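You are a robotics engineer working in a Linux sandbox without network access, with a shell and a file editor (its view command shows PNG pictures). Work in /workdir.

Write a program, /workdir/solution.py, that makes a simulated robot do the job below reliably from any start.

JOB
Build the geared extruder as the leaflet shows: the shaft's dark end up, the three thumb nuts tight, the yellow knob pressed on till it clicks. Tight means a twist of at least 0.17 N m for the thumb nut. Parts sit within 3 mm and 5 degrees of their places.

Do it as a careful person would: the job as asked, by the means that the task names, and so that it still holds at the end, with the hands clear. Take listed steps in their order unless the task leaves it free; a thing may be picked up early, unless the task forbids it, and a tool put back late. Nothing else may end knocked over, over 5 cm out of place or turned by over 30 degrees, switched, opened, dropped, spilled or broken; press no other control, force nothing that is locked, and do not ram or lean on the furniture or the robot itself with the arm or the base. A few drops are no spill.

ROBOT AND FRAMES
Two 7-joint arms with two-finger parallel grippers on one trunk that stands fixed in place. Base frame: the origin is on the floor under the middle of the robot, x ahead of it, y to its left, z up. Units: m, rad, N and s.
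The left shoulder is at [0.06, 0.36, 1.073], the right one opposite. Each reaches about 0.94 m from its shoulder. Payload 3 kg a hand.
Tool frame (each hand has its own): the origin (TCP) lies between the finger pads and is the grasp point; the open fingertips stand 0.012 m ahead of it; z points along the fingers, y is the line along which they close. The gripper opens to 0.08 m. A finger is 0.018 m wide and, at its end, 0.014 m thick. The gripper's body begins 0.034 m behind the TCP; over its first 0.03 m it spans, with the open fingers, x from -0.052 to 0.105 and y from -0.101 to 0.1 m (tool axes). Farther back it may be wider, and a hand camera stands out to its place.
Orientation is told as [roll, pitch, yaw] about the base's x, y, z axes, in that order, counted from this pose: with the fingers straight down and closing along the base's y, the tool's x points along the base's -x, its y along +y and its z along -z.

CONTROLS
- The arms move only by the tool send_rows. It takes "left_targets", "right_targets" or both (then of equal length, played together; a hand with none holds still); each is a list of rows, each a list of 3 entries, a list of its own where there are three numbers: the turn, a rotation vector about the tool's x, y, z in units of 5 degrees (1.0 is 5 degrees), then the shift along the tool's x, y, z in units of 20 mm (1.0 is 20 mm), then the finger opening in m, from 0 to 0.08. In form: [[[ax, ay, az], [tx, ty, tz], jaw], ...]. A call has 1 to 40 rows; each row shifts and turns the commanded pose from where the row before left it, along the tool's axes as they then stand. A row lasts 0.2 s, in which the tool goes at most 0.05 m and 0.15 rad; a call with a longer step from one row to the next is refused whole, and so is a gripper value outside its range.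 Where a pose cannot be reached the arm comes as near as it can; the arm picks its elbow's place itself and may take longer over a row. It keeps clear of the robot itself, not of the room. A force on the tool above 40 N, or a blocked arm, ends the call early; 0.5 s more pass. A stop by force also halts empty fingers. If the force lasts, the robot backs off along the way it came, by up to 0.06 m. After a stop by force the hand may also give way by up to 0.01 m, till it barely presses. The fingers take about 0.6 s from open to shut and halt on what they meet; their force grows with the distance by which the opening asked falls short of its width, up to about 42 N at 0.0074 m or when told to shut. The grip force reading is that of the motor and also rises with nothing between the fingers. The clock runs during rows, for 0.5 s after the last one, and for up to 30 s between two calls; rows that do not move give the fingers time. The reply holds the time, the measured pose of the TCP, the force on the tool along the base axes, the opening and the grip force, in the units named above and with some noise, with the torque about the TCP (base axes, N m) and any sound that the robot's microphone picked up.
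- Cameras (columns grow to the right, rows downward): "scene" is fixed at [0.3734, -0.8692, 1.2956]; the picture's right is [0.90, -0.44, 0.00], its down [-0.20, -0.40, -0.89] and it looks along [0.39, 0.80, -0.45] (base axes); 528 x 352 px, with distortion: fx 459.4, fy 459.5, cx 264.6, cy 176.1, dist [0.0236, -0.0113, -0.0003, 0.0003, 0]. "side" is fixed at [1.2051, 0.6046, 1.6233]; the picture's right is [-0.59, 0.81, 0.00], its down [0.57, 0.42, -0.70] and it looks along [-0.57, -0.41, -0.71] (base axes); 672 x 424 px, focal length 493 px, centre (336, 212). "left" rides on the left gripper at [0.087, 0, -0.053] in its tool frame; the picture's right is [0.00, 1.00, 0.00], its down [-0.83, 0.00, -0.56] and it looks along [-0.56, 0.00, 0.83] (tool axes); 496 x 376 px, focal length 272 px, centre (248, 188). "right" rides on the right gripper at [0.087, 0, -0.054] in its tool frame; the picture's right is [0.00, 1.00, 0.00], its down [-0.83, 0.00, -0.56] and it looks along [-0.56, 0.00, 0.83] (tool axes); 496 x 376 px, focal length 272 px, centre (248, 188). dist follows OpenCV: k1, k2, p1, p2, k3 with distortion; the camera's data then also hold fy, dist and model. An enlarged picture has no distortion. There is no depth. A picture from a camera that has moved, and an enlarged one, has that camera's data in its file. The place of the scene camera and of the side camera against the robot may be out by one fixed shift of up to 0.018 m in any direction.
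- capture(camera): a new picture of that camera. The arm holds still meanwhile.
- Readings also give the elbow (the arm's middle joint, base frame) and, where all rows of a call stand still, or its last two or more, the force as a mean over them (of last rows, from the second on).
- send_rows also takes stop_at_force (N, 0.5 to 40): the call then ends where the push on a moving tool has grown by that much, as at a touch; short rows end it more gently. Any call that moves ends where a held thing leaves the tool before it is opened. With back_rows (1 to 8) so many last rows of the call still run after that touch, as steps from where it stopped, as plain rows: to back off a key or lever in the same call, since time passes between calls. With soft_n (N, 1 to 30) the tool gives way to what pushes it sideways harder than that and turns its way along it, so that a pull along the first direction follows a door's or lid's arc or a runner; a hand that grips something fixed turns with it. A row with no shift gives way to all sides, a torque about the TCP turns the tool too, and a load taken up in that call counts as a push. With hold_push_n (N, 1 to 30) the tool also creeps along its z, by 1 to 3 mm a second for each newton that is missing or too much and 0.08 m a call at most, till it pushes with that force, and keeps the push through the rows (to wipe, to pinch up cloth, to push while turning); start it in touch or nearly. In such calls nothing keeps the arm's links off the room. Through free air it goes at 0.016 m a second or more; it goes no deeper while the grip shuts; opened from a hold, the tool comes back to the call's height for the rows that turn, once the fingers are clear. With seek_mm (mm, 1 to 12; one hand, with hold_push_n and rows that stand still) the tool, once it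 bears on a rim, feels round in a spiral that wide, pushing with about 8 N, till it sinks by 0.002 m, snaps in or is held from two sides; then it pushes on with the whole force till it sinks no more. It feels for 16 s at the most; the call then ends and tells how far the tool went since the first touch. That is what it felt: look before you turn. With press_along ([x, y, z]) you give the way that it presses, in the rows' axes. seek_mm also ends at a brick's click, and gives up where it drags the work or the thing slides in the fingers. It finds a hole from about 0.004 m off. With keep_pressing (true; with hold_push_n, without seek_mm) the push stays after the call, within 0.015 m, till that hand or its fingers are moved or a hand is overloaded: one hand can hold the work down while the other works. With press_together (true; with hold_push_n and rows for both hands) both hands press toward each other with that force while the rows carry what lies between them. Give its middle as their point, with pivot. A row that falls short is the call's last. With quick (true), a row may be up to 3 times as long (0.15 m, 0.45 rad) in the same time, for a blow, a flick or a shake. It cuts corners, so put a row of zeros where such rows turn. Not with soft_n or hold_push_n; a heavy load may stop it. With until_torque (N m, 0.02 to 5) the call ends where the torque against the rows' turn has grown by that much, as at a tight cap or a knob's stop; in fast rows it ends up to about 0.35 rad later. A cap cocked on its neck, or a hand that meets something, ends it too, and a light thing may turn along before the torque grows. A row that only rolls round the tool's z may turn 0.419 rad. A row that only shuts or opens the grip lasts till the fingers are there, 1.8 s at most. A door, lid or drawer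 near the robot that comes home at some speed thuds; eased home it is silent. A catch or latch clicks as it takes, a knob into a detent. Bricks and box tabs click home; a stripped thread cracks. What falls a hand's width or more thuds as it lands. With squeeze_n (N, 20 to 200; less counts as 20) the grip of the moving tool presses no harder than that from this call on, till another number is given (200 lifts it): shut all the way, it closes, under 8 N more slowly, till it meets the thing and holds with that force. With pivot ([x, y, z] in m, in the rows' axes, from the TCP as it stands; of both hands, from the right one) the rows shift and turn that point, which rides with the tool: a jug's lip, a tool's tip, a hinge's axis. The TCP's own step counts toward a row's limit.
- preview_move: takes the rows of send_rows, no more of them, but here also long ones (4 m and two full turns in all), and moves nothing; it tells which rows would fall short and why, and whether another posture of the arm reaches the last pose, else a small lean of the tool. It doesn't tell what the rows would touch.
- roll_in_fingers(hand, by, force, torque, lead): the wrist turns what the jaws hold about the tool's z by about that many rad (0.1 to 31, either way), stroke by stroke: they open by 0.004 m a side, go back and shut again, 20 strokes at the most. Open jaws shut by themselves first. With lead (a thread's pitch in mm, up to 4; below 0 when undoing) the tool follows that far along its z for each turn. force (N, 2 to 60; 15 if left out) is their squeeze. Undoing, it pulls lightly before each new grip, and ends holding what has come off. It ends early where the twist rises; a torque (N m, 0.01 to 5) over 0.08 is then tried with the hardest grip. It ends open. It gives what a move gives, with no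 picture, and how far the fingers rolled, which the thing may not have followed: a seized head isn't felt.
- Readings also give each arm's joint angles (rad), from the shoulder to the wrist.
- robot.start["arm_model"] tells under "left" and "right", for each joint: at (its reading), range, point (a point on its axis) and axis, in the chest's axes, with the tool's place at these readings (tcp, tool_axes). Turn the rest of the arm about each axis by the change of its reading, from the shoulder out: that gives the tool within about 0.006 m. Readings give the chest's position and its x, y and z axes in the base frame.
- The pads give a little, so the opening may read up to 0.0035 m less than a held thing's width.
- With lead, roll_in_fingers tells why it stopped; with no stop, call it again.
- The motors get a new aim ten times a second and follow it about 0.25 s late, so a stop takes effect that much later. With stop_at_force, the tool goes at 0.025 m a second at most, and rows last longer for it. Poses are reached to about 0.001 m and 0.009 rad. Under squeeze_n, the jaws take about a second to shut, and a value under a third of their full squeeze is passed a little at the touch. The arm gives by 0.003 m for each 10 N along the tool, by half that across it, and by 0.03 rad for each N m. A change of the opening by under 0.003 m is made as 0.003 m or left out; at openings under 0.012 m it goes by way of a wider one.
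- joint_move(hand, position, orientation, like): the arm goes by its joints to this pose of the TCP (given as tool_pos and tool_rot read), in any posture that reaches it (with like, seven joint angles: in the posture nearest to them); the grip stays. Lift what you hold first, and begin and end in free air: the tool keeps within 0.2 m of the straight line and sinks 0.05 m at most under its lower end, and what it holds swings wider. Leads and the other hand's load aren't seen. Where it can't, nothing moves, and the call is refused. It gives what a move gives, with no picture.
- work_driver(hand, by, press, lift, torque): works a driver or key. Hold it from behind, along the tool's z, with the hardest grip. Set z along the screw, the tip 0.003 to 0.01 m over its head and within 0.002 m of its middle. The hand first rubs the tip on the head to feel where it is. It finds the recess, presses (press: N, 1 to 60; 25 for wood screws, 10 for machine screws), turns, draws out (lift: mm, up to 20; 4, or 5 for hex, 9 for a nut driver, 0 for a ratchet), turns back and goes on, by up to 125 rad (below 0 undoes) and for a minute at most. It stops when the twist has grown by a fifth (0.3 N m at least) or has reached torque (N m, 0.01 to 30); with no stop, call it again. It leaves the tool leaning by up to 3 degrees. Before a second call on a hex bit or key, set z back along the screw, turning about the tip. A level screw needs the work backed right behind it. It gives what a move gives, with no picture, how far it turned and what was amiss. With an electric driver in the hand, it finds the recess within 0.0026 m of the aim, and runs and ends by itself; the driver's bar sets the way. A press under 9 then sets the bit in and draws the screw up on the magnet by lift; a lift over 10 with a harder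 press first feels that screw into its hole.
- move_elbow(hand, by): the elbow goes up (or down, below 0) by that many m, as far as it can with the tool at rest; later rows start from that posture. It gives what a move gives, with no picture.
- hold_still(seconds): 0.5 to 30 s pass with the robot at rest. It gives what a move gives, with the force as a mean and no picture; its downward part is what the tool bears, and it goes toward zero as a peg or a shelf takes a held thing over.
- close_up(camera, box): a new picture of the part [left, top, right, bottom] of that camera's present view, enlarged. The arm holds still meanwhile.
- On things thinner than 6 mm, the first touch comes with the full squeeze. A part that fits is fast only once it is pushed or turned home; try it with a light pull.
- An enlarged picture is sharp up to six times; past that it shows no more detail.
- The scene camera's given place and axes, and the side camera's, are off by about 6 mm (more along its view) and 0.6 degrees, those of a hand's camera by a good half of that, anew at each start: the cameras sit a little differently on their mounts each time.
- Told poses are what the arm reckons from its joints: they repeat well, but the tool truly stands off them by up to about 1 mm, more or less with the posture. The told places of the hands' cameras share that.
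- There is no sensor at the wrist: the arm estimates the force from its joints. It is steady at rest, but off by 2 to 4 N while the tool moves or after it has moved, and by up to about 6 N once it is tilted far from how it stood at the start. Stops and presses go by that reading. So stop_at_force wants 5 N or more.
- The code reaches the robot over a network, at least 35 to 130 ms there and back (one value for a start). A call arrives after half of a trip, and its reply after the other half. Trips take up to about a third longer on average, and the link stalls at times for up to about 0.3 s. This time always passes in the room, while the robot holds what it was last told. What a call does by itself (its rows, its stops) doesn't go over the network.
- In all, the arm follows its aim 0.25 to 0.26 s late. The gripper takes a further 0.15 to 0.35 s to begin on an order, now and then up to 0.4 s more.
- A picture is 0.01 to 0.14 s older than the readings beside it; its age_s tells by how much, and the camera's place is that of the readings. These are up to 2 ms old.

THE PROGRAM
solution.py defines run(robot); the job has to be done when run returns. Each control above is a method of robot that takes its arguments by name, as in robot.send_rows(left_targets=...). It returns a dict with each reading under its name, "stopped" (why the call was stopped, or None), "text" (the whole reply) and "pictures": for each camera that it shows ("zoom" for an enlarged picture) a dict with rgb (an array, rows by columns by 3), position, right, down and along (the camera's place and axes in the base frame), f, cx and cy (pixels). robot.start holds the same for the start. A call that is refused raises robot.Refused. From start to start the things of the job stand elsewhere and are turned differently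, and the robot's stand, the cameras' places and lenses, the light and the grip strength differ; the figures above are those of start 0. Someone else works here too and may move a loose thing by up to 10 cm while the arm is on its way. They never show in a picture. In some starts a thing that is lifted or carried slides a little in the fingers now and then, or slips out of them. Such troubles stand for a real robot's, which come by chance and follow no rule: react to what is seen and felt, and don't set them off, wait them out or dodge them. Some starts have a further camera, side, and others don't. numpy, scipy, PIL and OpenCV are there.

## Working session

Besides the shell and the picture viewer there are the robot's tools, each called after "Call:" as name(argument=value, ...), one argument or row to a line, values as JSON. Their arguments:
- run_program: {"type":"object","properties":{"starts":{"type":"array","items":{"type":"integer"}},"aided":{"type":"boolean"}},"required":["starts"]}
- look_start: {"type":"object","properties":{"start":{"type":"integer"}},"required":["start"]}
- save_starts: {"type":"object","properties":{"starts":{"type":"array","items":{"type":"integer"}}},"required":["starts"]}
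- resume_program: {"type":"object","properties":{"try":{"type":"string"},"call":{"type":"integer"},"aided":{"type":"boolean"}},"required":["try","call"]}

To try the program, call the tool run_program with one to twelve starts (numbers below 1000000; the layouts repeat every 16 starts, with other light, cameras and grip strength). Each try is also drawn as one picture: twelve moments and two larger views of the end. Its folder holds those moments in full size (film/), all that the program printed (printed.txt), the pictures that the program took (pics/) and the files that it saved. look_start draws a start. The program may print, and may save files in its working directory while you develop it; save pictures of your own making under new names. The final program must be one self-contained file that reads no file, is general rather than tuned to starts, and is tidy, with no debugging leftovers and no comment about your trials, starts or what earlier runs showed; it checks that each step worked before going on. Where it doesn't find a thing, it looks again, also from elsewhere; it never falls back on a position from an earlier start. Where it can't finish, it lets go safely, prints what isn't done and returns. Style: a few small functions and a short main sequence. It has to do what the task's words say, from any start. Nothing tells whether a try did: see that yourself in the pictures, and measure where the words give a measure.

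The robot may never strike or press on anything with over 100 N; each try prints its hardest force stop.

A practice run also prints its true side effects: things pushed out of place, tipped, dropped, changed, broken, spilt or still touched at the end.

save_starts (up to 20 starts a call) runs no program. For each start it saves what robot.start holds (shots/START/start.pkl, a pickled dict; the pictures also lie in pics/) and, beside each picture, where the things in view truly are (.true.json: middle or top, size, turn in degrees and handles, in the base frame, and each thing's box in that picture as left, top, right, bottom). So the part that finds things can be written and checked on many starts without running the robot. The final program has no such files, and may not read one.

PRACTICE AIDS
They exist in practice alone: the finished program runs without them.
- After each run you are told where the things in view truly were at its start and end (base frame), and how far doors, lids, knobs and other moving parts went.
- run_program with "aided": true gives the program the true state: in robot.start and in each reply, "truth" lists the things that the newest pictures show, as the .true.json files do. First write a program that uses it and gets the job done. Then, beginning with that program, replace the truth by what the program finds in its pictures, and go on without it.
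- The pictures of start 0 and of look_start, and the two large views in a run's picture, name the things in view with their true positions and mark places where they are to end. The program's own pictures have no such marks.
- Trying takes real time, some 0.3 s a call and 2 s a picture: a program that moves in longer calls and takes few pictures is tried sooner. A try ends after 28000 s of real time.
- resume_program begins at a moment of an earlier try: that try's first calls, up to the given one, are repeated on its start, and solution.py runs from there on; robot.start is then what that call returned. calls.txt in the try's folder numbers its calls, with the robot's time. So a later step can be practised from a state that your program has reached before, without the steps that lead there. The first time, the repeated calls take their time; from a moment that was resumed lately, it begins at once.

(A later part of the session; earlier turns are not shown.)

```bash
cd /workdir/dev; cat dbg.py t_hand.py t_tune.py truthy.py lg t_log.py
```

```text
import os
for k in ('OMP_NUM_THREADS','OPENBLAS_NUM_THREADS'): os.environ[k]='1'
import sys; sys.path.insert(0,'/workdir/dev')
import pickle, numpy as np, cv2
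from PIL import Image
def load(n): return pickle.load(open(n+'.pkl','rb'))
def camT(c):
    from scipy.spatial.transform import Rotation
    T=np.eye(4); T[:3,:3]=Rotation.from_matrix(np.c_[c['right'],c['down'],c['along']]).as_matrix(); T[:3,3]=c['position']; return T
def overlay(view,items,s=2,gain=1.3,rot=True,text=None,others=()):
    im=cv2.resize(np.clip(view.rgb*float(gain),0,255).astype('u1'),None,fx=s,fy=s,interpolation=cv2.INTER_CUBIC)
    for j,(shape,T) in enumerate(items):
        k,uv,al,w=view.outline(shape,T,others)[:4]
        for p in uv: cv2.circle(im,tuple(np.round(((p+.5)*s-.5)*16).astype(int)),int(8*s**.7),[(255,0,255),(0,255,0),(0,128,255)][j%3],-1,cv2.LINE_AA,4)
    im=np.ascontiguousarray(im[::-1,::-1]) if rot else im
    if text: cv2.putText(im,text,(4,16),0,.55,(0,0,0),3); cv2.putText(im,text,(4,16),0,.55,(255,255,255),1)
    return im
def tile(ims,out='/workdir/pics/a.png',cols=3):
    w=max(i.shape[1] for i in ims); h=max(i.shape[0] for i in ims)
    W=np.zeros((h*((len(ims)+cols-1)//cols),w*cols,3),'u1')
    for k,i in enumerate(ims): W[h*(k//cols):h*(k//cols)+i.shape[0],w*(k%cols):w*(k%cols)+i.shape[1]]=i
    Image.fromarray(W).save(out)
def tune(G,build,params,views,Ts,fixed=(),rounds=6,blurs=(.5,.5,.3,.3,.2,.2,.12,.12,.12,.12),pose_spread=(.004,.05)):
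    """refine the dimensions of a parametric shape; every view has its own pose"""
    params=dict(params); free=[k for k in params if k not in fixed]
    for blur in blurs:
        S=build(**params); n=len(free); A=np.eye(n)/(1.)**2; b=np.zeros(n); D=[]
        from scipy.spatial import cKDTree
        for key in free:
            S2=build(**{**params,key:params[key]+.02})
            _,i=cKDTree(np.c_[S2.points,S2.tangents*1e-3,S2.n1*1e-3,S2.n2*1e-3]).query(np.c_[S.points,S.tangents*1e-3,S.n1*1e-3,S.n2*1e-3])
            d=S2.points[i]-S.points; d-=S.tangents*np.sum(d*S.tangents,1)[:,None]; d[np.linalg.norm(d,axis=1)>1e-4]=0
            D.append(d/.02)
        D=np.array(D); keep=[]; sc=[]
        for v,T in zip(views,Ts):
            k=v.outline(S,T)[0]; J,m,w,hit,tot=G.normal_terms(v,S,T,blur*1e-3)[:5]; sc.append(hit/tot)
            Jp=np.einsum('pnk,nk->np',D[:,k]@T[:3,:3].T,J[:,:3])
            H=J.T@(J*w[:,None])+np.diag(np.repeat(pose_spread,3)**-2.); B=J.T@(Jp*w[:,None]); g=J.T@(w*m); Hi=np.linalg.inv(H)
            A+=Jp.T@(Jp*w[:,None])-B.T@Hi@B; b+=Jp.T@(w*m)-B.T@Hi@g; keep.append((Hi,B,g))
        x=np.linalg.solve(A,b)
        for j,key in enumerate(free): params[key]+=x[j]
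        Ts=[G.nudged(T,Hi@(g-B@x)) for T,(Hi,B,g) in zip(Ts,keep)]
    sd=np.sqrt(np.diag(np.linalg.inv(A)))
    print({k:'%.2f(%.2f)'%(params[k],s) for k,s in zip(free,sd)},np.round(sc,2))
    return params,Ts
def keep(arm,name,*a):
    c=dict(arm.picture(*a)); c['hand']=arm.name; c['tool']=arm.tool; c['width']=arm.width; c['mount']=arm.mount
    pickle.dump(c,open(name+'.pkl','wb')); Image.fromarray(c['rgb']).save(name+'.png'); return c
def show(arm,tag=''):
    r=arm.reading; h=arm.name
    print(tag,'t%.0f'%r['time_s'],np.round(np.array(r[h+'_tool_pos'])*1e3,1),r[h+'_tool_rot'],'F',r[h+'_force'],'T',r[h+'_wrist_torque'],'w',r[h+'_width'],r[h+'_grasp_force'],r['stopped'] or '')
COUNT=[0]
def trace(thing,views,T,score,others=(),shape=None):
    import geo as G
    COUNT[0]+=1; v=views[-1]; v.others=others
    name='f%03d_%s'%(COUNT[0],thing.kind.name.split()[-1])
    print('    %s score %.2f moved %s turned %s at %s tilt %.1f'%(name,score,np.round((T-thing.T)[:3,3]*1e3,2),np.round(np.degrees(G.turn_of(T@np.linalg.inv(thing.T))),1),np.round(T[:3,3]*1e3,1),np.degrees(np.arccos(min(1,T[2,2])))))
    Image.fromarray(overlay(v,[(shape or thing.kind.shape,T)],s=1,text=name+' %.2f'%score,others=others)).save(name+'.jpg',quality=90)
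class Spy:
    def __init__(s,robot,verbose=True): s.robot=robot; s.start=robot.start; s.Refused=robot.Refused; s.n=0; s.last=robot.start; s.verbose=verbose
    def __getattr__(s,name):
        def f(**kw):
            r=getattr(s.robot,name)(**kw); s.n+=1
            if 'time_s' in r: s.last=r
            if 'time_s' in r:
                ex=[l for l in r['text'].splitlines() if not l.startswith(('time_s','left_','right_','chest','stopped','left j','right j','stops so far')) and name!='close_up']
                if ex: print('    [call %d says: %s]'%(s.n,' | '.join(ex)[:300]))
            if r.get('stopped'): print('    [call %d stopped: %s]'%(s.n,r['stopped'].replace('the force on the tool changed by as much as was asked','force').split('; the commanded')[0]))
            return r
        return f
def checkpoint(b,robot,name):
    pickle.dump(dict(call=robot.n,trims=[a.trim for a in b.arms],mounts=[a.mount for a in b.arms],lens=[a.lens for a in b.arms],jaws=[a.jaw for a in b.arms],base=b.base.T,heading=b.heading,things=[(t.kind.name,t.T,t.seated) for t in b.things],last=robot.last),open('ck_%s.pkl'%name,'wb'))
    print('== checkpoint',name,'call',robot.n,'t %.0f'%robot.last['time_s'])

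cv2.setNumThreads(1)
def restore(robot,path):
    import work as W
    c=pickle.load(open(path,'rb')); robot=Spy(robot); robot.n=c['call']
    st=dict(c['last']); st.update({k:v for k,v in robot.start.items() if k!='pictures'}); s0=pickle.load(open('/workdir/shots/0/start.pkl','rb'))
    st['arm_model']=s0['arm_model']; st['pictures']=dict(zip(('left','right'),c['lens'])); robot.start=robot.last=st
    b=W.Bench(robot); K={k.name:k for k in W.KINDS}
    for a,t,m,j in zip(b.arms,c['trims'],c['mounts'],c['jaws']): a.trim,a.mount,a.jaw=t,m,j
    b.base=W.Thing(W.BASE,c['base']); b.heading=c.get('heading')
    for n,T,s in c['things']: t=W.Thing(K[n],T); t.seated=s; b.things.append(t)
    return robot,b

def note(arm,tag,ref):
    import geo as G
    r=arm.reading; h=arm.name; t=r.get('text',''); t=t[:t.index('time_s')].strip() if 'time_s' in t else ''
    print('   %-8s'%tag,np.round((arm.tool-ref)[:3,3]*1e3,1),np.round(np.degrees(G.turn_of(arm.tool@np.linalg.inv(ref))),1),'F',r[h+'_force'],'w',r[h+'_width'],'c%d t%.0f'%(arm.robot.n,r['time_s']),{k:v for k,v in r.items() if 'sound' in k} or '')
def pack(v): return dict(rgb=v.rgb,T=v.T,f=v.f,cx=v.centre[0]+.5,cy=v.centre[1]+.5,tool=v.tool)
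def unpack(c):
    import bench as B
    v=B.View(c,c['T'].copy()); v.tool=c['tool']; v.blockers=[(B.fingers(.08),v.tool)]; return v

def crop(v,shape,T,text,others=(),size=200):
    im=overlay(v,[(shape,T)],s=1,others=others); h,w=im.shape[:2]; im=cv2.resize(im[:,(w-h)//2:(w+h)//2],(size,size),interpolation=cv2.INTER_AREA); cv2.putText(im,text,(2,12),0,.4,(255,255,255),1); return im
def keep_views(thing,views,found=None,likeness=0,others=()):
    import geo as G
    COUNT[0]+=1; name='v%03d_%s'%(COUNT[0],thing.kind.name.split()[-1] if found else 'scan')
    pickle.dump(dict(views=[pack(v) for v in views],T=thing.T,base=thing.T,kind=thing.kind.name,found=found and tuple(found)),open(name+'.pkl','wb'))
    if found:
        T=found.T; print('    %s score %.2f like %.2f weight %.0f at %s tilt %.1f low %.1f'%(name,found.score,likeness,found.weight,np.round(G.apply(T,thing.kind.shape.middle)*1e3,1),np.degrees(np.arccos(min(1,T[2,2]))),G.apply(T,thing.kind.cloud)[:,2].min()*1e3-740))
        Image.fromarray(np.hstack([crop(v,thing.kind.shape,T,name+' %.2f'%found.score,others) for v in views])).save(name+'.jpg',quality=90)
def tell(what,*a):
    import geo as G
    if what=='plan':
        plan,direct,bench,thing=a; T=plan.grasp.tool; tl=np.linalg.inv(bench.base.T)@plan.goal@T; deg=lambda M:np.degrees(np.arccos(np.clip(M[2,2],-1,1)))
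        print(thing.kind.name,'direct' if direct else 'staging',plan.arm.name,'cost %.1f g %.1f'%(plan.cost,plan.grasp.cost),'tilt %.0f>%.0f'%(deg(plan.start),deg(plan.goal)),'lean %.0f>%.0f'%(180-deg(plan.start@T),180-deg(plan.goal@T)),'w%.0f tcp'%(plan.grasp.width*1e3),np.round(T[:3,3]*1e3,1),'z %.1f'%((np.linalg.inv(bench.base.T)@plan.goal)[2,3]*1e3),'closing %.0f'%np.degrees(np.arctan2(tl[1,1],tl[0,1])),'call',getattr(plan.arm.robot,'n',0),'cpu %.0f'%__import__('time').process_time())
    else: print('   nut left %.2f phase %.1f score %.2f'%a[:3],np.round(a[3],1),'c%d t%.0f'%(a[4].robot.n,a[4].reading['time_s']),__import__('time').strftime('%X'))
def drive(robot,resume=None,last=99,tries=3,minutes=70):
    import work as W,time,traceback
    np.set_printoptions(precision=2,suppress=True,linewidth=190)
    sys.stdout=open('log.txt','w',buffering=1); print(time.strftime('%X')); t0=time.time()
    try:
        if resume: robot,b=restore(robot,resume)
        else:
            robot=Spy(robot); b=W.Bench(robot); W.get_ready(b); print('missing',[k.name for k in W.KINDS if b.missing(k)]); checkpoint(b,robot,0)
        for k in range(sum(t.seated for t in b.things),min(last,len(W.STEPS))):
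            if time.time()-t0>minutes*60: print('OUT OF TIME'); break
            W.mount(b,W.STEPS[k],tries); checkpoint(b,robot,k+1); print('wall',time.strftime('%X'))
        else: print('ALL DONE')
    except Exception: print('FAILED',traceback.format_exc()[-900:])
    W.let_go(b); print(time.strftime('%X'),time.process_time())
import re,glob,json,os
from dbg import *
from work import *
np.set_printoptions(precision=2,suppress=True,linewidth=170)
def vec(s): return np.array([float(v) for v in s.split()])
def view_of(run,call,ck,hand,width):
    c=json.load(open('%s/pics/%03d_zoom.json'%(run,call))); c['rgb']=np.array(Image.open('%s/pics/%03d_zoom.png'%(run,call)).convert('RGB'))
    k=['left','right'].index(hand); v=View(c,camera_pose(c)@ck['trims'][k]); v.tool=camera_pose(c)@inv(ck['mounts'][k]); v.blockers=[(fingers(width),v.tool)]; return v
def in_hands(pattern='/workdir/runs/031_*'):
    out=[]
    for run in sorted(glob.glob(pattern)):
        ck=pickle.load(open(run+'/ck_0.pkl','rb')); L=open(run+'/log.txt').read().splitlines()
        zooms=sorted(int(os.path.basename(f)[:3]) for f in glob.glob(run+'/pics/*_zoom.png'))
        shots=[int(l.split()[0]) for l in open(run+'/calls.txt') if 'close_up' in l]; assert len(shots)==len(zooms)
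        for i,l in enumerate(L):
            m=re.match(r'(.*) (direct|staging) (left|right) .*lean (\d+)>(\d+)',l)
            if m: name,hand,lean=m[1],m[3],int(m[5])
            if 'lifted' in l and i+2<len(L) and 'in hand' in L[i+2]:
                call=int(re.search(r' c(\d+) ',l)[1]); w=float(re.search(r' w ([\d.]+)',l)[1]); z=zooms[sum(c<=call for c in shots)]
                m=re.search(r'moved \[(.*?)\] turned \[(.*?)\] at \[(.*?)\]',L[i+1]); moved,at=vec(m[1])*MM,vec(m[3])*MM
                out.append(dict(run=run[-2:],name=name,view=view_of(run,z,ck,hand,w),expected=at-moved,lean=lean,call=z))
    return out
if __name__=='__main__':
    H=in_hands(); print(len(H)); pickle.dump([{**h,'view':dict(pack(h['view']),width=h['view'].blockers)} for h in H],open('/tmp/hands.pkl','wb'))
    hs=[h for h in H if h['name']==sys.argv[1]]; print([(h['run'],h['lean']) for h in hs])
    tile([np.ascontiguousarray(np.clip(h['view'].rgb*1.4,0,255).astype('u1')[::-1,::-1]) for h in hs[::max(1,len(hs)//9)][:9]])
from t_hand import *
import geo
H=in_hands(); K={k.name:k for k in KINDS}
def bias(shape,hs,Ts):
    d=[]
    for h,T in zip(hs,Ts):
        ray=unit(h['expected']-h['view'].T[:3,3]); e=(T[:3,3]-h['expected'])/MM; side=h['view'].T[:3,0]
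        d.append([e@ray,e@np.cross(ray,side),e@side])
    return np.array(d)
def refit(shape,hs,phases=[np.eye(4)]):
    Ts=[];S=[]
    for h in hs:
        g=[pose(h['expected'])@p for p in phases]
        st=ranked([h['view']],shape,g,(.001,.001,.001),.5*MM)[:3]
        T,s=max((fit([h['view']],shape,T,(.003,.03),FINE) for _,T in st),key=lambda f:f[1]); Ts.append(T); S.append(s)
    return Ts,np.array(S)
def report(shape,hs,**k):
    Ts,S=refit(shape,hs,**k); d=bias(shape,hs,Ts); print('n',len(hs),'score %.2f'%S.mean(),'along/up/side mean',np.median(d,0),'sd',d.std(0),'along',np.round(d[:,0],1)); return Ts
def bearing(r=11,e=.5,h=7,bore=4.1,lead=.6,a=6,b=9.3,d=.3):
    half=[(bore,h/2),(bore,lead),(bore+lead,0),(a,0),(a,d),(b,d),(b,0),(r-e,0),(r,e)]
    return shape_of(lathe(half+[(x,h-z) for x,z in half[::-1]]))
def bearing2(r=11,e=.5,h=7,bore=4.1,lead=.6,a=6,b=9.3):
    return shape_of(tube(r,0,h,bore,e,lead),mark(a,h),mark(b,h),mark(a,0,-1),mark(b,0,-1))
def rod(r,h,e,bore,lead): return shape_of(tube(r,0,h,bore,e,lead))
if __name__=='__main__':
    hs=[h for h in H if h['name']=='bearing']; hs=[h for i,h in enumerate(hs) if i not in(3,4,9)]
    report(BEARING.shape,hs)
    P=dict(r=11,e=.5,h=7,bore=4.1,lead=.6,a=6,b=9.3); Ts=report(bearing2(**P),hs)
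    P,Ts=tune(geo,bearing2,P,[h['view'] for h in hs],Ts,fixed=('r',)); Ts=report(bearing2(**P),hs)
    tile([overlay(h['view'],[(bearing2(**P),T)],s=2,gain=1.5)[150:650,200:800] for h,T in list(zip(hs,Ts))[:12:2]])
import json,glob,pickle
from plan import *
NAMES={'sealed bearing':BEARING,'drive shaft':SHAFT,'large gear':GEAR,'pinion':PINION,'brass drive roller':ROLLER,'nylon sleeve':SLEEVE,'idler bridge':IDLER,'long spacer':SPACER,'bearing cover':COVER,'thumb nut':NUT,'feed knob':KNOB,'extruder base':BASE}
def layout(s):
    T={}
    for f in glob.glob(f'/workdir/shots/{s%16}/pics/*.true.json'):
        for t in json.load(open(f))['things']: T[(t['name'],tuple(t['centre']))]=t
    return [t for t in T.values() if t['name'] in NAMES]
def rough(t):
    k=NAMES[t['name']]; R=pose(turn=np.radians(t['yaw'])*Z)
    m=k.shape.middle if k is not BASE else np.array([-.019,0,.002])
    return k,pose(np.array(t['centre'])-R[:3,:3]@m,R[:3,:3])
class Robot:
    def __init__(s,n): s.start=pickle.load(open(f'/workdir/shots/{n%16}/start.pkl','rb'))
#!/bin/bash
# compact log view: lg RUN [from-pattern]
sed -n "/${2:-checkpoint 0 }/,\$p" /workdir/runs/$1/log.txt | grep -v "_base score 0.[6-9]\|^wall\|at grasp\|stopped: stopped in row\|stops so far" | sed 's/ turned \[[^]]*\] at \[[^]]*\]//; s/  */ /g' | cut -c1-170
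import sys,re,glob,pickle
from truthy import *
for d in sys.argv[1:]:
    s=int(d.split('start')[1]); L=layout(s); txt=open('/workdir/runs/%s/log.txt'%d).read(); o=[]
    for m in re.finditer(r'v(\d+)_(\w+) score (\S+) like (\S+) weight (\S+) at \[(.*?)\] tilt (\S+) low (\S+)',txt):
        p=np.array(m[6].split(),float)/1e3; c=[t for t in L if NAMES[t['name']].name.split()[-1]==m[2]]; t=min(c,key=lambda t:norm(t['centre']-p)); d_=norm(t['centre']-p)/MM
        dt=float(m[7])-t['tilt']; bad=d_>9
        o.append('%s%s %s'%('!' if bad else '',m[2][:3],m[3][1:])+('' if bad or abs(dt)<3 else '(#%s t%s/%d)'%(m[1],m[7],t['tilt']))+('(#%s)'%m[1] if bad and float(m[3])>.4 else ''))
    print(s,' '.join(o),'|',txt.splitlines()[-3],txt.splitlines()[0],txt.splitlines()[-1][:12])
```

View /workdir/start0/pics/000_side.png

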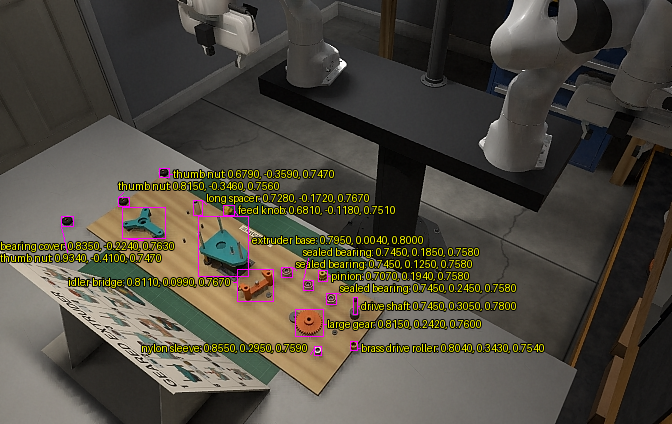

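```bash
cd /workdir; ls runs | tail -14; dev/lg 031_start49 | head -150
```

```text
030_start46
030_start47
031_start48
031_start49
031_start50
031_start51
031_start53
031_start54
031_start55
031_start56
031_start58
031_start59
031_start61
031_start63
== checkpoint 0 call 147 t 277
bearing direct right cost 5.2 g 2.6 tilt 0>0 lean 0>0 w22 tcp [ 0. 0. 16.] z -2.0 closing -90 call 147 cpu 143
 f028_bearing score 0.60 moved [ 1.36 -0.33 0.07] tilt 0.6
 lifted [ 0.3 -0.2 20. ] [0.1 0. 0. ] F [1.9, -0.2, -1.9] w 0.0209 c153 t292 
 f029_bearing score 0.58 moved [ 0.12 1.51 -1.03] tilt 0.7
 in hand [-1.51 -0.13 1.02] [ 0.08 -0.67 0.01]
 slid [-0.4 -1.1 0.1] [0.1 0.1 0. ] F [1.6, 0.6, 0.6] w 0.0209 c157 t301 
 f032_bearing score 0.55 moved [-0.04 0.21 1.66] tilt 8.8
 seated at [-0.22 -0.04 1.66]
 push right cost 0.3 pitch 0 tcp [ -0.01 -42.01 13.4 ]
 pushed [1.5 0.4 3.1] [-0.5 -3.4 -0.2] F [-1.1, 1.3, 2.9] w 0.0796 c166 t316 
 f035_bearing score 0.59 moved [0.17 0.12 1.75] tilt 9.6
 seated at [-0.12 0.17 1.75]
 push right cost 0.3 pitch 0 tcp [ -0.01 -42.01 13.4 ]
 pushed [1.6 0.1 3. ] [-0.2 -3.6 -0.2] F [1.2, -0.5, 1.7] w 0.0799 c174 t329 
 f038_bearing score 0.61 moved [0.14 0.13 1.5 ] tilt 10.3
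 seated at [-0.13 0.14 1.5 ]
== checkpoint 1 call 178 t 332
shaft direct left cost 3.2 g 1.1 tilt 0>0 lean 29>29 w8 tcp [-3.5 0. 52.2] z -6.0 closing 142 call 178 cpu 144
 f039_shaft score 0.76 moved [ 0.24 -1.22 0.17] tilt 0.2
 lifted [-0.1 0.2 20.2] [-0.1 -0. 0.2] F [-0.9, 1.0, 0.4] w 0.0076 c185 t347 
 f040_shaft score 0.74 moved [-0.31 0.58 0.44] tilt 0.2
 in hand [ 0.32 0.27 -0.68] [ 0.02 -0.06 -0. ]
 slid [ 0.6 -0.4 7.6] [-0. -0. 0.1] F [0.6, 1.7, 1.4] w 0.0076 c189 t357 
 feel [-0.2 0.1 -0.1] [-0.2 -0.3 -0.1] F [0.2, 2.6, 8.8] w 0.0076 c190 t358 
 feel [ 0.3 -0.1 0. ] [-0.1 0.3 -0.1] F [-1.2, 3.3, 5.9] w 0.0076 c191 t360 
 feel [-0.1 -0.2 0. ] [ 0.2 -0.3 -0.1] F [0.4, 1.8, 6.1] w 0.0076 c192 t361 
 feel [ 0.1 -0.2 -0.1] [-0.1 0.3 0.5] F [-1.3, 4.4, 6.5] w 0.0076 c193 t362 
 feel [ 0.5 -0.1 -0.1] [-0.2 0.2 -0.1] F [-1.5, 2.7, 4.7] w 0.0076 c194 t364 
 feel [-0.5 0.9 -0.3] [-0. -0.5 -0.1] F [2.0, 1.0, 5.3] w 0.0076 c195 t365 
 feel [-0.7 0.5 -0.3] [ 0.2 -0.3 0.1] F [3.1, 3.9, 6.6] w 0.0076 c196 t366 
 f042_shaft score 0.73 moved [-0.07 0.31 0.09] tilt 0.7
 in hand [ 0.18 0.2 -0.2 ] [-0.2 0.19 0.12]
 slid [ 0.4 -0.9 7.7] [ 0.2 0.1 -0. ] F [1.2, 1.4, 1.1] w 0.0076 c202 t378 
 feel [ 0.1 0. -0.1] [-0. -0. -0.] F [-2.0, 3.5, 9.5] w 0.0076 c203 t379 
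 feel [ 0.5 -0.2 -0.1] [0.1 0.2 0.1] F [-2.9, 3.3, 6.2] w 0.0076 c204 t381 
 feel [-0.1 0.2 -0.1] [-0.3 -0.5 0.1] F [1.9, 0.8, 4.9] w 0.0076 c205 t382 
 feel [ 0.1 -0.4 -0.1] [-0. -0.2 0.1] F [-1.2, 4.0, 7.1] w 0.0076 c206 t383 
 feel [ 1.5 -0.5 -0.1] [-0.1 0.4 0.1] F [-3.3, 0.9, 6.1] w 0.0076 c207 t385 
 feel [ 0. 1.2 -0.2] [-0.3 -0.7 -0. ] F [3.1, -1.9, 4.5] w 0.0076 c208 t386 
 feel [-0.9 0.5 -0.2] [0.3 0.1 0.1] F [3.2, 2.1, 6.0] w 0.0076 c209 t387 
 f044_shaft score 0.75 moved [0.07 0.12 0.12] tilt 1.1
 in hand [-0.04 0.14 -0.11] [-0.18 0.74 0.11]
 slid [ 0.1 -0.2 7.5] [-0.1 -0.2 -0. ] F [0.2, 0.8, 1.9] w 0.0076 c215 t399 
 feel [ 0. 0. -0.1] [-0. 0. 0.] F [-2.4, 2.7, 8.4] w 0.0076 c216 t400 
 feel [ 0.1 -0.1 -0.1] [-0. 0. 0.] F [-1.4, 2.0, 5.8] w 0.0076 c217 t401 
 feel [-0.1 0.2 -0.1] [-0.2 -0.2 -0.1] F [0.9, 0.2, 5.1] w 0.0076 c218 t403 
 feel [ 0.1 -0.4 -0.1] [0.2 0.2 0. ] F [-1.5, 3.3, 5.6] w 0.0076 c219 t404 
 feel [ 1.3 -0.6 0.1] [-0.1 0.2 0. ] F [-1.4, 0.2, 4.8] w 0.0076 c220 t406 
 feel [ 0.3 1. -0.1] [-0.3 -0.6 -0. ] F [3.7, -2.1, 4.5] w 0.0076 c221 t407 
 feel [-1. 0.7 0. ] [ 0.5 -0.3 0.1] F [4.9, 2.4, 7.0] w 0.0076 c222 t408 
The shaft: it does not slide on.
 v046_shaft score 0.12 like 0.00 weight -2 at [641.3 52.9 769.3] tilt 179.6 low -1.7
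 v048_shaft score 0.34 like 0.00 weight -1 at [878.3 248.1 749.1] tilt 90.1 low 5.2
 v049_shaft score 0.32 like 0.00 weight -3 at [880.5 248.6 746.6] tilt 90.6 low 2.4
 v050_shaft score 0.57 like 0.00 weight 18 at [963.5 143.4 749.5] tilt 98.7 low 1.4
 costs [None, 0.9, None]
The shaft: no way to take it.
 v051_shaft score 0.43 like 0.00 weight 2 at [967.2 143.4 746. ] tilt 91.1 low 1.6
 v053_shaft score 0.30 like 0.00 weight -5 at [877.9 248.7 746.3] tilt 90.3 low 2.3
 v054_shaft score 0.31 like 0.00 weight -4 at [880. 248.6 746.7] tilt 90.4 low 2.6
 v055_shaft score 0.54 like 0.00 weight 16 at [963.5 141.9 749.6] tilt 90.6 low 5.4
The shaft: it is not in sight.
FAILED Traceback (most recent call last):
 File "/workdir/dev/dbg.py", line 121, in drive
 W.mount(b,W.STEPS[k],tries); checkpoint(b,robot,k+1); print('wall',time.strftime('%X'))
 ~~~~~~~^^^^^^^^^^^^^^^^^^^^
 File "/workdir/dev/work.py", line 416, in mount
 raise Trouble("the %s could not be mounted" % seat.kind.name)
bench.Trouble: the shaft could not be mounted

00:57:59 196.254632087
```

```bash
cd /workdir; diff /tmp/work_old.py dev/work.py | grep '^<' | sed 's/^< //' | head -220
```

```text
from dbg import show, note  #D
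Seat = namedtuple("Seat", "kind at entry drops on_shaft press_jaw", defaults=(False, None))
STEPS = [Seat(BEARING, (0, 0, -6), 0, (4,), False, 0),
         Seat(GEAR, (0, 0, 1), SHAFT_TOP, (0, 3, 6), True),
         Seat(ROLLER, (0, 0, 17), SHAFT_TOP, (0, 3, 6, 10), True),
         Seat(SLEEVE, (0, 0, 28), SHAFT_TOP, (0, 3, 6), True),
         Seat(BEARING, (19.7, 0, 18.4), 27.9, (7.5,), False, .01),
         Seat(BEARING, (0, 0, 39.6), SHAFT_TOP, (4,), True, .013),
         Seat(KNOB, (0, 0, 49), SHAFT_TOP, (4,), True)]
HOVER = 75
        x, y, _ = (inv(bench.base.T) @ next(t.T for t in bench.things if t.kind is GEAR))[:3, 0]
        spin = ((np.pi - np.arctan2(y, x)) * len(GEAR.spins) - np.pi) / len(PINION.spins)
def plan_to_seat(bench, thing, T, seat, limit=40):
    home = seat_pose(bench, seat)
    goals = np.vstack([raised(home @ thing.kind.spins, h * MM) for h in seat.drops])
    grasps = grasps_of(thing.kind, (3.3, 3.8)) if seat.kind is BEARING else grasps_of(thing.kind)
    return best_plan(bench.arms, grasps, alike(thing.kind, T), bench.room(T[:3, 3], thing), goals, costs, bench.room(home[:3, 3], thing), limit)
    spots = apply(bench.base.T, np.array([(x, -150, TABLE_TOP) for x in range(-160, 161, 10)]) * MM)
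    return spots[np.argmax(np.minimum(space, .05 + thing.kind.shape.radius) - .1 * abs(spots[:, 1]))]
    for tilt, cost in [(0, 0)]:
        for sign in (1, -1)[:1 + (tilt > 0)]:
            leaning = pose(turn=np.radians(sign * tilt) * Y)
            leaning[2, 3] = -apply(leaning, thing.kind.cloud)[:, 2].min()
            goals += list(pose(spot) @ rotations(48) @ leaning)
            costs += [cost] * 48
    return best_plan(bench.arms, grasps_of(thing.kind), alike(thing.kind, thing.T), bench.room(thing.middle, thing), np.array(goals), np.array(costs), bench.room(spot, thing))
    if direct and direct.cost < 6:
    later, first = plan_to_seat(bench, thing, pose(spot), seat), plan_to_table(bench, thing, spot)
    if first and later and (not direct or later.cost + first.cost / 2 + 2 < direct.cost):
        return first, False
    return direct, True
def feel_round(arm, depth):
    centre, turns = arm.aim, np.sqrt(np.arange(1, 29) / 3.5)
    spiral = .9 * MM * turns[:, None] * np.c_[np.cos(2 * np.pi * turns), np.sin(2 * np.pi * turns)]
    arm.press(10)
    for stretch in np.split(spiral, 7):
        note(arm, 'feel', centre)  #D
        if arm.tool[2, 3] < depth:
            break
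        arm.press(6, [pose((x, y, (arm.aim - centre)[2, 3])) @ centre for x, y in stretch])
    return arm.tool[2, 3] < depth
def slide_down(arm, goal, entry, lean, slack):
    for _ in range(4):
        glide(arm, goal, (0, entry), lean)
        note(arm, 'slid', goal)  #D
        if height_over(arm, goal) < slack:
            return
        if not feel_round(arm, max(arm.tool[2, 3] - 3 * MM, goal[2, 3] + slack)):
            break
        if height_over(arm, goal) < slack:
            return
        goal = pose((arm.tool - goal)[:3, 3] - (Z + lean) * height_over(arm, goal)) @ goal
    raise Trouble("it does not slide on")
    arm, grasp = plan.arm, plan.grasp
    bench.travel(arm, raised(plan.start @ grasp.tool, .04))
    thing.T, score = bench.measure(thing, [bench.view(arm, thing.extent(.008))], (.002, .002, .0007, .03, .03, .1), reach=(.007, .007, 0))
    if score < .35:
    start = nearest(alike(thing.kind, thing.T), plan.start)
    tool, room = start @ grasp.tool, bench.room(thing.middle, thing)
    arm.jaw = float(jaws[np.argmax([min(room.clearance(tool[None], jaw)[0], 2 * MM) + jaw / 100 for jaw in jaws])])
    arm.move(raised(tool, .03))
    arm.grip(0)
    held = inv(arm.tool) @ start
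    arm.move(raised(arm.aim, .02), step=.004, stop_at_force=25)
    if arm.width < grasp.width - .004:
        raise Trouble("the fingers missed it")
    return held
def check_hold(bench, arm, thing, held):
    thing.T = arm.tool @ held
    thing.T = view.tool @ held
    thing.T, score = bench.measure(thing, [view], (.0006, .03), reach=(0, 0, .016))
    print('   in hand', (inv(view.tool) @ thing.T - held)[:3, 3] / MM, 'tool', (inv(view.tool) @ thing.T)[:3, 3] / MM)  #D
    return inv(view.tool) @ thing.T


def release(arm, width):
    arm.grip(width + 2 * GAP)
    arm.move(raised(arm.aim, .03), step=.004, stop_at_force=15)


def set_down(bench, thing, plan, held):
    arm = plan.arm
    bench.travel(arm, raised(plan.goal, .02) @ inv(held), apply(held, thing.kind.cloud))
    glide(arm, raised(plan.goal, -.0005) @ inv(held))
    thing.T = arm.tool @ held
    release(arm, plan.grasp.width)
    view = bench.view(arm, bench.base.extent(.004))
    base = bench.base.T
    whole = joined([(BASE.shape, np.eye(4))] + [(t.kind.shape, inv(base) @ t.T) for t in bench.things if t.seated and t.kind in (IDLER, COVER)])
    others = [(t.kind.shape, t.T) for t in bench.things if t.kind not in (IDLER, COVER) and norm(t.middle - bench.base.middle) < .09]
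    T, score = fit([view], whole, ranked([view], whole, [base], (.005, .005, 0), .6 * MM, others)[0][1], (.002, .002, .001, .007, .007, .02), FINE, others)
def insert(bench, thing, plan, held, seat):
    arm, local = plan.arm, inv(bench.base.T) @ plan.goal
    bench.travel(arm, raised(plan.goal, HOVER * MM - local[2, 3]) @ inv(held), apply(held, thing.kind.cloud))
    held = check_hold(bench, arm, thing, held)
    view = look_at_base(bench, arm)
    goal, entry = bench.base.T @ local, seat.entry * MM - local[2, 3]
    lean = np.zeros(3)
    if seat.on_shaft:
        shaft = next(t for t in bench.things if t.kind is SHAFT)
        shaft.T = bench.measure(shaft, [view], (.0002, .03))[0]
        lean = (apply(shaft.T, SHAFT.height * Z) - apply(bench.base.T, SHAFT_TOP * MM * Z)) * (1, 1, 0) / entry
        print('   shaft lean', lean * entry / MM)  #D
    tool = goal @ inv(held)
    slide_down(arm, tool, entry, lean, .9 * MM if seat.kind is BEARING else 2 * MM)
    thing.T, thing.seated = raised(goal, seat.at[2] * MM - local[2, 3]), True
    return held
def height_off(bench, arm, thing, seat):
    arm.move(raised(arm.aim, max(0, bench.base.T[2, 3] + .088 - arm.aim[2, 3])))
    guesses = tilts(thing.T, (14,) if seat.press_jaw == 0 else (), about=thing.kind.shape.middle)
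    T, score = bench.measure(thing, [view], (.0005, .0005, .002, .04, .04, .1), reach=(0, 0, .03), guesses=guesses)
    return T
def push_home(bench, thing, seat):
    top = raised(seat_pose(bench, seat), thing.kind.height)
    pitches = np.radians(PITCHES)
    pokes = np.array([pose(turn=p * Y) @ FINGERS_DOWN @ pose(-np.array([-5 * np.sign(p), 0, 12.4]) * MM) for p in pitches])
    tools = (top @ rotations(48)[:, None] @ pokes).reshape(-1, 4, 4)
    options = [(*room.cheapest(arm, raised(tools, 3 * MM), seat.press_jaw, np.tile((pitches / .12) ** 2, 48), 40), arm) for arm in bench.arms]
    local = inv(bench.base.T) @ tools[k]
    print('   push', arm.name, 'cost %.1f' % cost, 'pitch', PITCHES[k % len(PITCHES)])  #D
    arm.jaw = .05
    bench.travel(arm, raised(tools[k], .04))
    look_at_base(bench, arm)
    tool = bench.base.T @ local
    arm.grip(seat.press_jaw)
    glide(arm, raised(tool, 4 * MM))
    arm.shove(28)
    note(arm, 'pushed', tool)  #D
    arm.move(raised(arm.aim, .04), step=.008)
def swept(axis, tool, angles):
    return [axis @ pose(turn=a * Z) @ inv(axis) @ tool for a in angles]
def widest_stroke(bench, thing, seat, arms):
    home, step = pose(seat_pose(bench, seat)[:3, 3], thing.T[:3, :3]), 2 * np.pi / 36
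    room, best = bench.room(thing.middle, thing), (-np.inf,)
    for grasp, arm in product(grasps_of(NUT, (10,))[:50], arms):
        tools = home @ rotations(36) @ grasp.tool
        free = arm.strain(tools) < .8
        if free.any():
            free[free] = room.clearance(tools[free], grasp.width + 6 * MM) > 2 * MM
        for first in range(0, 36, 3):
            span = (np.argmin(np.r_[np.roll(free, -first), False]) - 1) // 3 * 3
            best = max(best, (min(span, 21) - grasp.cost, arm, tools[(first + span) % 36], span * step, grasp), key=lambda b: b[0])
    return best[1:]
def mount(bench, seat):
    thing = min((t for t in bench.things if t.kind is seat.kind and not t.seated), key=lambda t: norm(t.middle - bench.base.middle))
    while True:
        G = plan.grasp.tool; tl = inv(bench.base.T) @ plan.goal @ G  #D
        print(thing.kind.name, 'direct' if direct else 'staging', plan.arm.name, 'cost %.1f' % plan.cost, 'pitch %.0f' % np.degrees(np.arctan2(G[2, 0], -G[2, 2])), 'tcp', G[:3, 3] / MM, 'z %.1f' % ((inv(bench.base.T) @ plan.goal)[2, 3] / MM), 'closing %.0f' % np.degrees(np.arctan2(tl[1, 1], tl[0, 1])), 'call', plan.arm.robot.n)  #D
        held = pick(bench, thing, plan)
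        set_down(bench, thing, plan, held)
    arm = plan.arm
    held = insert(bench, thing, plan, held, seat)
    if seat.kind in (NUT, KNOB):
        return thing, plan, held
    release(arm, plan.grasp.width)
    T = height_off(bench, arm, thing, seat)
    if seat.press_jaw is not None:
        T = height_off(bench, push_home(bench, thing, seat), thing, seat)
    if thing.kind is GEAR:
        thing.T = T
```

```bash
cd /workdir; for s in 48 50 51 53 54 55 56 58 59 61 63; do echo "--- $s"; dev/lg 031_start$s "checkpoint 8 " | grep -v "feel\|lifted" | head -34 | cut -c1-130; done 2>&1 | head -230
```

```text
--- 48
== checkpoint 8 call 332 t 666
 costs [None, 9.7, 2.7]
bearing staging left cost 2.7 g 2.0 tilt 0>0 lean 0>0 w22 tcp [ 0. 0. 15.2] z -57.4 closing -165 call 332 cpu 230
 f079_bearing score 0.64 moved [ 0.33 0.08 -0.23] tilt 0.1
 costs [9.6, 9.7, 3.1]
bearing direct right cost 9.6 g 4.4 tilt 0>0 lean 8>8 w22 tcp [ 5.8 0. 17.1] z 25.9 closing 142 call 343 cpu 241
 f080_bearing score 0.63 moved [ 0.13 -0.71 -0.07] tilt 0.0
 f081_bearing score 0.66 moved [ 1.48 -1.07 -1.05] tilt 0.0
 in hand [-1.66 0.06 1.3 ] [-0.06 0.09 0.03]
 slid [ 0.6 -0.6 0.4] [-0. 0.1 0. ] F [-2.5, -0.4, 5.6] w 0.0208 c354 t735 
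 f084_bearing score 0.76 moved [-0.13 0. 7.79] tilt 1.2
 seated at [ 0. -0.1 7.79]
 push right cost 0.5 pitch 0 tcp [ 30.57 -40.54 40.3 ]
 pushed [ 2. 0.9 -2. ] [ 0.9 -3.1 -0.4] F [-1.7, 1.0, 2.2] w 0.0798 c363 t753 
 push right cost 2.4 pitch 5 tcp [ 51.08 -16.63 38.36]
 pushed [ 1. 0.5 -0.4] [ 2.1 -1.9 -0. ] F [0.4, 0.3, 2.9] w 0.0798 c368 t766 
 f088_bearing score 0.80 moved [ 0.41 -0.52 1.45] tilt 3.7
 seated at [0.52 0.41 1.45]
 push right cost 0.5 pitch 0 tcp [ 19.74 -42. 40.3 ]
 pushed [ 1.5 0.1 -1.6] [ 0.1 -2.7 -0.1] F [-0.8, -0.7, 0.3] w 0.0798 c376 t780 
 push right cost 2.3 pitch 5 tcp [ 51.05 -16.63 38.36]
 pushed [ 0.8 1.6 -1.1] [ 2.7 -2.1 0. ] F [-0.2, 1.0, 4.5] w 0.08 c381 t792 
 f092_bearing score 0.79 moved [-0.36 0.06 0.72] tilt 4.3
 seated at [-0.05 -0.36 0.72]
== checkpoint 9 call 385 t 796
cover direct right cost 4.5 g 3.5 tilt 0>0 lean 4>4 w18 tcp [ 20.7 -24.2 15. ] z 36.6 closing -139 call 385 cpu 244
 f093_cover score 0.90 moved [ 0.21 0.43 -0.1 ] tilt 0.2
 f094_cover score 0.82 moved [-0.67 -0.35 0.53] tilt 0.8
 in hand [ 0.7 0.17 -0.57] [0.35 0.22 0.04]
 slid [ 0. -0.2 1. ] [-0.3 -0. -0.2] F [-1.5, 0.5, 3.8] w 0.0171 c395 t815 
 f097_cover score 0.80 moved [ 0.25 0.23 -0.14] tilt 0.3
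 seated at [-0.23 0.25 -0.14]
== checkpoint 10 call 400 t 821
 costs [7.1, 6.8, 2.7]
--- 50
== checkpoint 8 call 334 t 609
 costs [None, 5.2, 2.6]
bearing staging left cost 2.6 g 2.0 tilt 0>0 lean 0>0 w22 tcp [ 0. 0. 15.2] z -58.0 closing 105 call 334 cpu 145
 f085_bearing score 0.65 moved [ 0.16 -0.17 -0.13] tilt 0.3
bearing direct right cost 5.2 g 3.4 tilt 0>0 lean 0>0 w22 tcp [-5. 0. 16.] z 25.9 closing -135 call 345 cpu 149
 f086_bearing score 0.62 moved [-0.22 0.07 -0.26] tilt 0.1
 f087_bearing score 0.59 moved [ 1.05 1.08 -1.06] tilt 0.3
 in hand [-1.5 0.03 1.07] [0.01 0.39 0.03]
 slid [0.3 0.2 0.3] [ 0.2 -0.1 -0.1] F [-1.7, 0.1, -0.7] w 0.0208 c356 t671 
 f090_bearing score 0.77 moved [-0.1 -0.16 7.76] tilt 0.6
 seated at [ 0.16 -0.1 7.76]
 push right cost 0.5 pitch 0 tcp [-19.1 -16.07 40.3 ]
 pushed [ 0.8 0.1 -1.8] [-2.3 -1.9 0.5] F [-1.9, -1.3, 2.2] w 0.0799 c365 t688 
 push right cost 1.0 pitch 0 tcp [-14.1 -9.04 37.8 ]
 pushed [0.5 0.4 0. ] [-1.8 -1.2 -0.2] F [-2.7, 0.1, 0.2] w 0.0799 c370 t699 
 f094_bearing score 0.71 moved [ 0.36 -0.03 1.2 ] tilt 3.7
 seated at [0.03 0.36 1.2 ]
 push right cost 0.5 pitch 0 tcp [ 30.58 -40.56 40.3 ]
 pushed [ 0.9 0.3 -2.5] [ 1. -3.5 0.1] F [-1.3, 0.4, 2.7] w 0.0795 c378 t714 
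 push right cost 1.1 pitch 0 tcp [-14.11 -9.06 37.8 ]
 pushed [ 0.2 -0.2 -1. ] [-2.6 -1.6 -0.3] F [-1.9, -0.5, 2.7] w 0.0799 c383 t726 
 f098_bearing score 0.72 moved [0.35 0. 0.75] tilt 3.5
 seated at [-0. 0.35 0.75]
== checkpoint 9 call 387 t 730
cover direct right cost 2.1 g 1.5 tilt 0>0 lean 8>8 w18 tcp [-29.3 -0. 11.5] z 36.6 closing -90 call 387 cpu 152
 f099_cover score 0.86 moved [ 0.18 -0.4 -0.39] tilt 0.1
 f100_cover score 0.81 moved [-0.27 -0.02 -0.02] tilt 0.1
 in hand [0.02 0.27 0.01] [-0.22 0.12 -0.3 ]
 slid [ 0.1 -0.2 0.6] [ 0.2 0.1 -0.1] F [-0.9, 2.0, 1.8] w 0.0172 c397 t751 
 f103_cover score 0.84 moved [ 0.01 0.12 -0.09] tilt 0.1
 seated at [-0.12 0.01 -0.09]
== checkpoint 10 call 402 t 757
 costs [8.8, 4.5, 2.6]
bearing staging left cost 2.6 g 2.0 tilt 0>0 lean 0>0 w22 tcp [ 0. 0. 15.2] z -57.2 closing 105 call 402 cpu 160
--- 51
== checkpoint 8 call 275 t 490
bearing direct left cost 5.0 g 2.9 tilt 0>0 lean 4>4 w22 tcp [ 4.1 0. 15.8] z 25.9 closing 135 call 275 cpu 145
 f074_bearing score 0.59 moved [ 0.68 -0.05 -0.22] tilt 0.3
 f075_bearing score 0.62 moved [ 1.55 -0.53 -0.89] tilt 0.2
 in hand [-1.42 0.69 0.99] [ 0.23 -0.19 -0.02]
 slid [-0.6 -0.8 0.4] [ 0.1 0.1 -0.1] F [0.3, -0.9, 1.1] w 0.0205 c286 t518 
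 f078_bearing score 0.43 moved [-0.15 -0.3 -0.1 ] tilt 1.4
 seated at [ 0.29 -0.16 -0.1 ]
== checkpoint 9 call 291 t 523
cover direct right cost 5.7 g 4.4 tilt 0>0 lean 16>16 w18 tcp [ 19.1 -22.3 18.1] z 36.6 closing -139 call 291 cpu 147
 f079_cover score 0.92 moved [ 0.27 -0.14 -0.22] tilt 0.1
 f080_cover score 0.88 moved [ 0.48 0.54 -0.21] tilt 0.2
 in hand [-0.64 0.08 0.4 ] [ 0.29 -0.1 0.4 ]
 slid [-0.3 -0.1 -0. ] [ 0.2 -0.1 0.1] F [-0.2, 1.7, 1.7] w 0.0165 c302 t546 
 f083_cover score 0.89 moved [-0.07 0.17 0.04] tilt 0.2
 seated at [-0.17 -0.06 0.04]
== checkpoint 10 call 307 t 552
bearing direct left cost 4.9 g 2.6 tilt 0>0 lean 0>0 w22 tcp [ 0. 0. 16.] z 43.6 closing 120 call 307 cpu 152
 f084_bearing score 0.64 moved [ 0.27 0.16 -0.15] tilt 0.4
 f085_bearing score 0.63 moved [ 1.67 -0.86 -1.14] tilt 0.1
 in hand [-1.6 0.98 1.14] [0.09 0.09 0.02]
 f087_shaft score 0.67 moved [-0. 0.01 -0.01] tilt 0.1
 slid [ 0.3 0.2 -0.4] [-0.2 -0. -0.1] F [0.4, -0.7, 0.6] w 0.0205 c318 t578 
 shoved [-1. 0.7 3.1] [-0.1 -0.4 30.1] F [-0.5, -1.8, 2.0] w 0.0205 c319 t581 
 f089_bearing score 0.77 moved [0.23 0.37 5.68] tilt 1.7
 seated at [-0.34 0.28 5.68]
 push left cost 1.9 pitch 1 tcp [-34.67 -4.52 59. ]
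 pushed [ 1.9 -1.3 3.9] [-2.6 -1.5 -0.4] F [0.0, -0.5, 3.0] w 0.0799 c328 t597 
 f092_bearing score 0.80 moved [0.18 0.59 5.59] tilt 4.4
 seated at [-0.61 0.16 5.59]
 push left cost 2.3 pitch 0 tcp [-34.74 -4.6 59. ]
 pushed [ 2.1 -1.4 2.4] [-3.2 -1.8 -0.3] F [-0.8, -1.0, 4.5] w 0.0799 c336 t610 
 f095_bearing score 0.76 moved [0.05 0.89 4.7 ] tilt 3.8
 seated at [-0.93 0.01 4.69]
--- 53
--- 54
--- 55
--- 56
--- 58
--- 59
--- 61
--- 63
```

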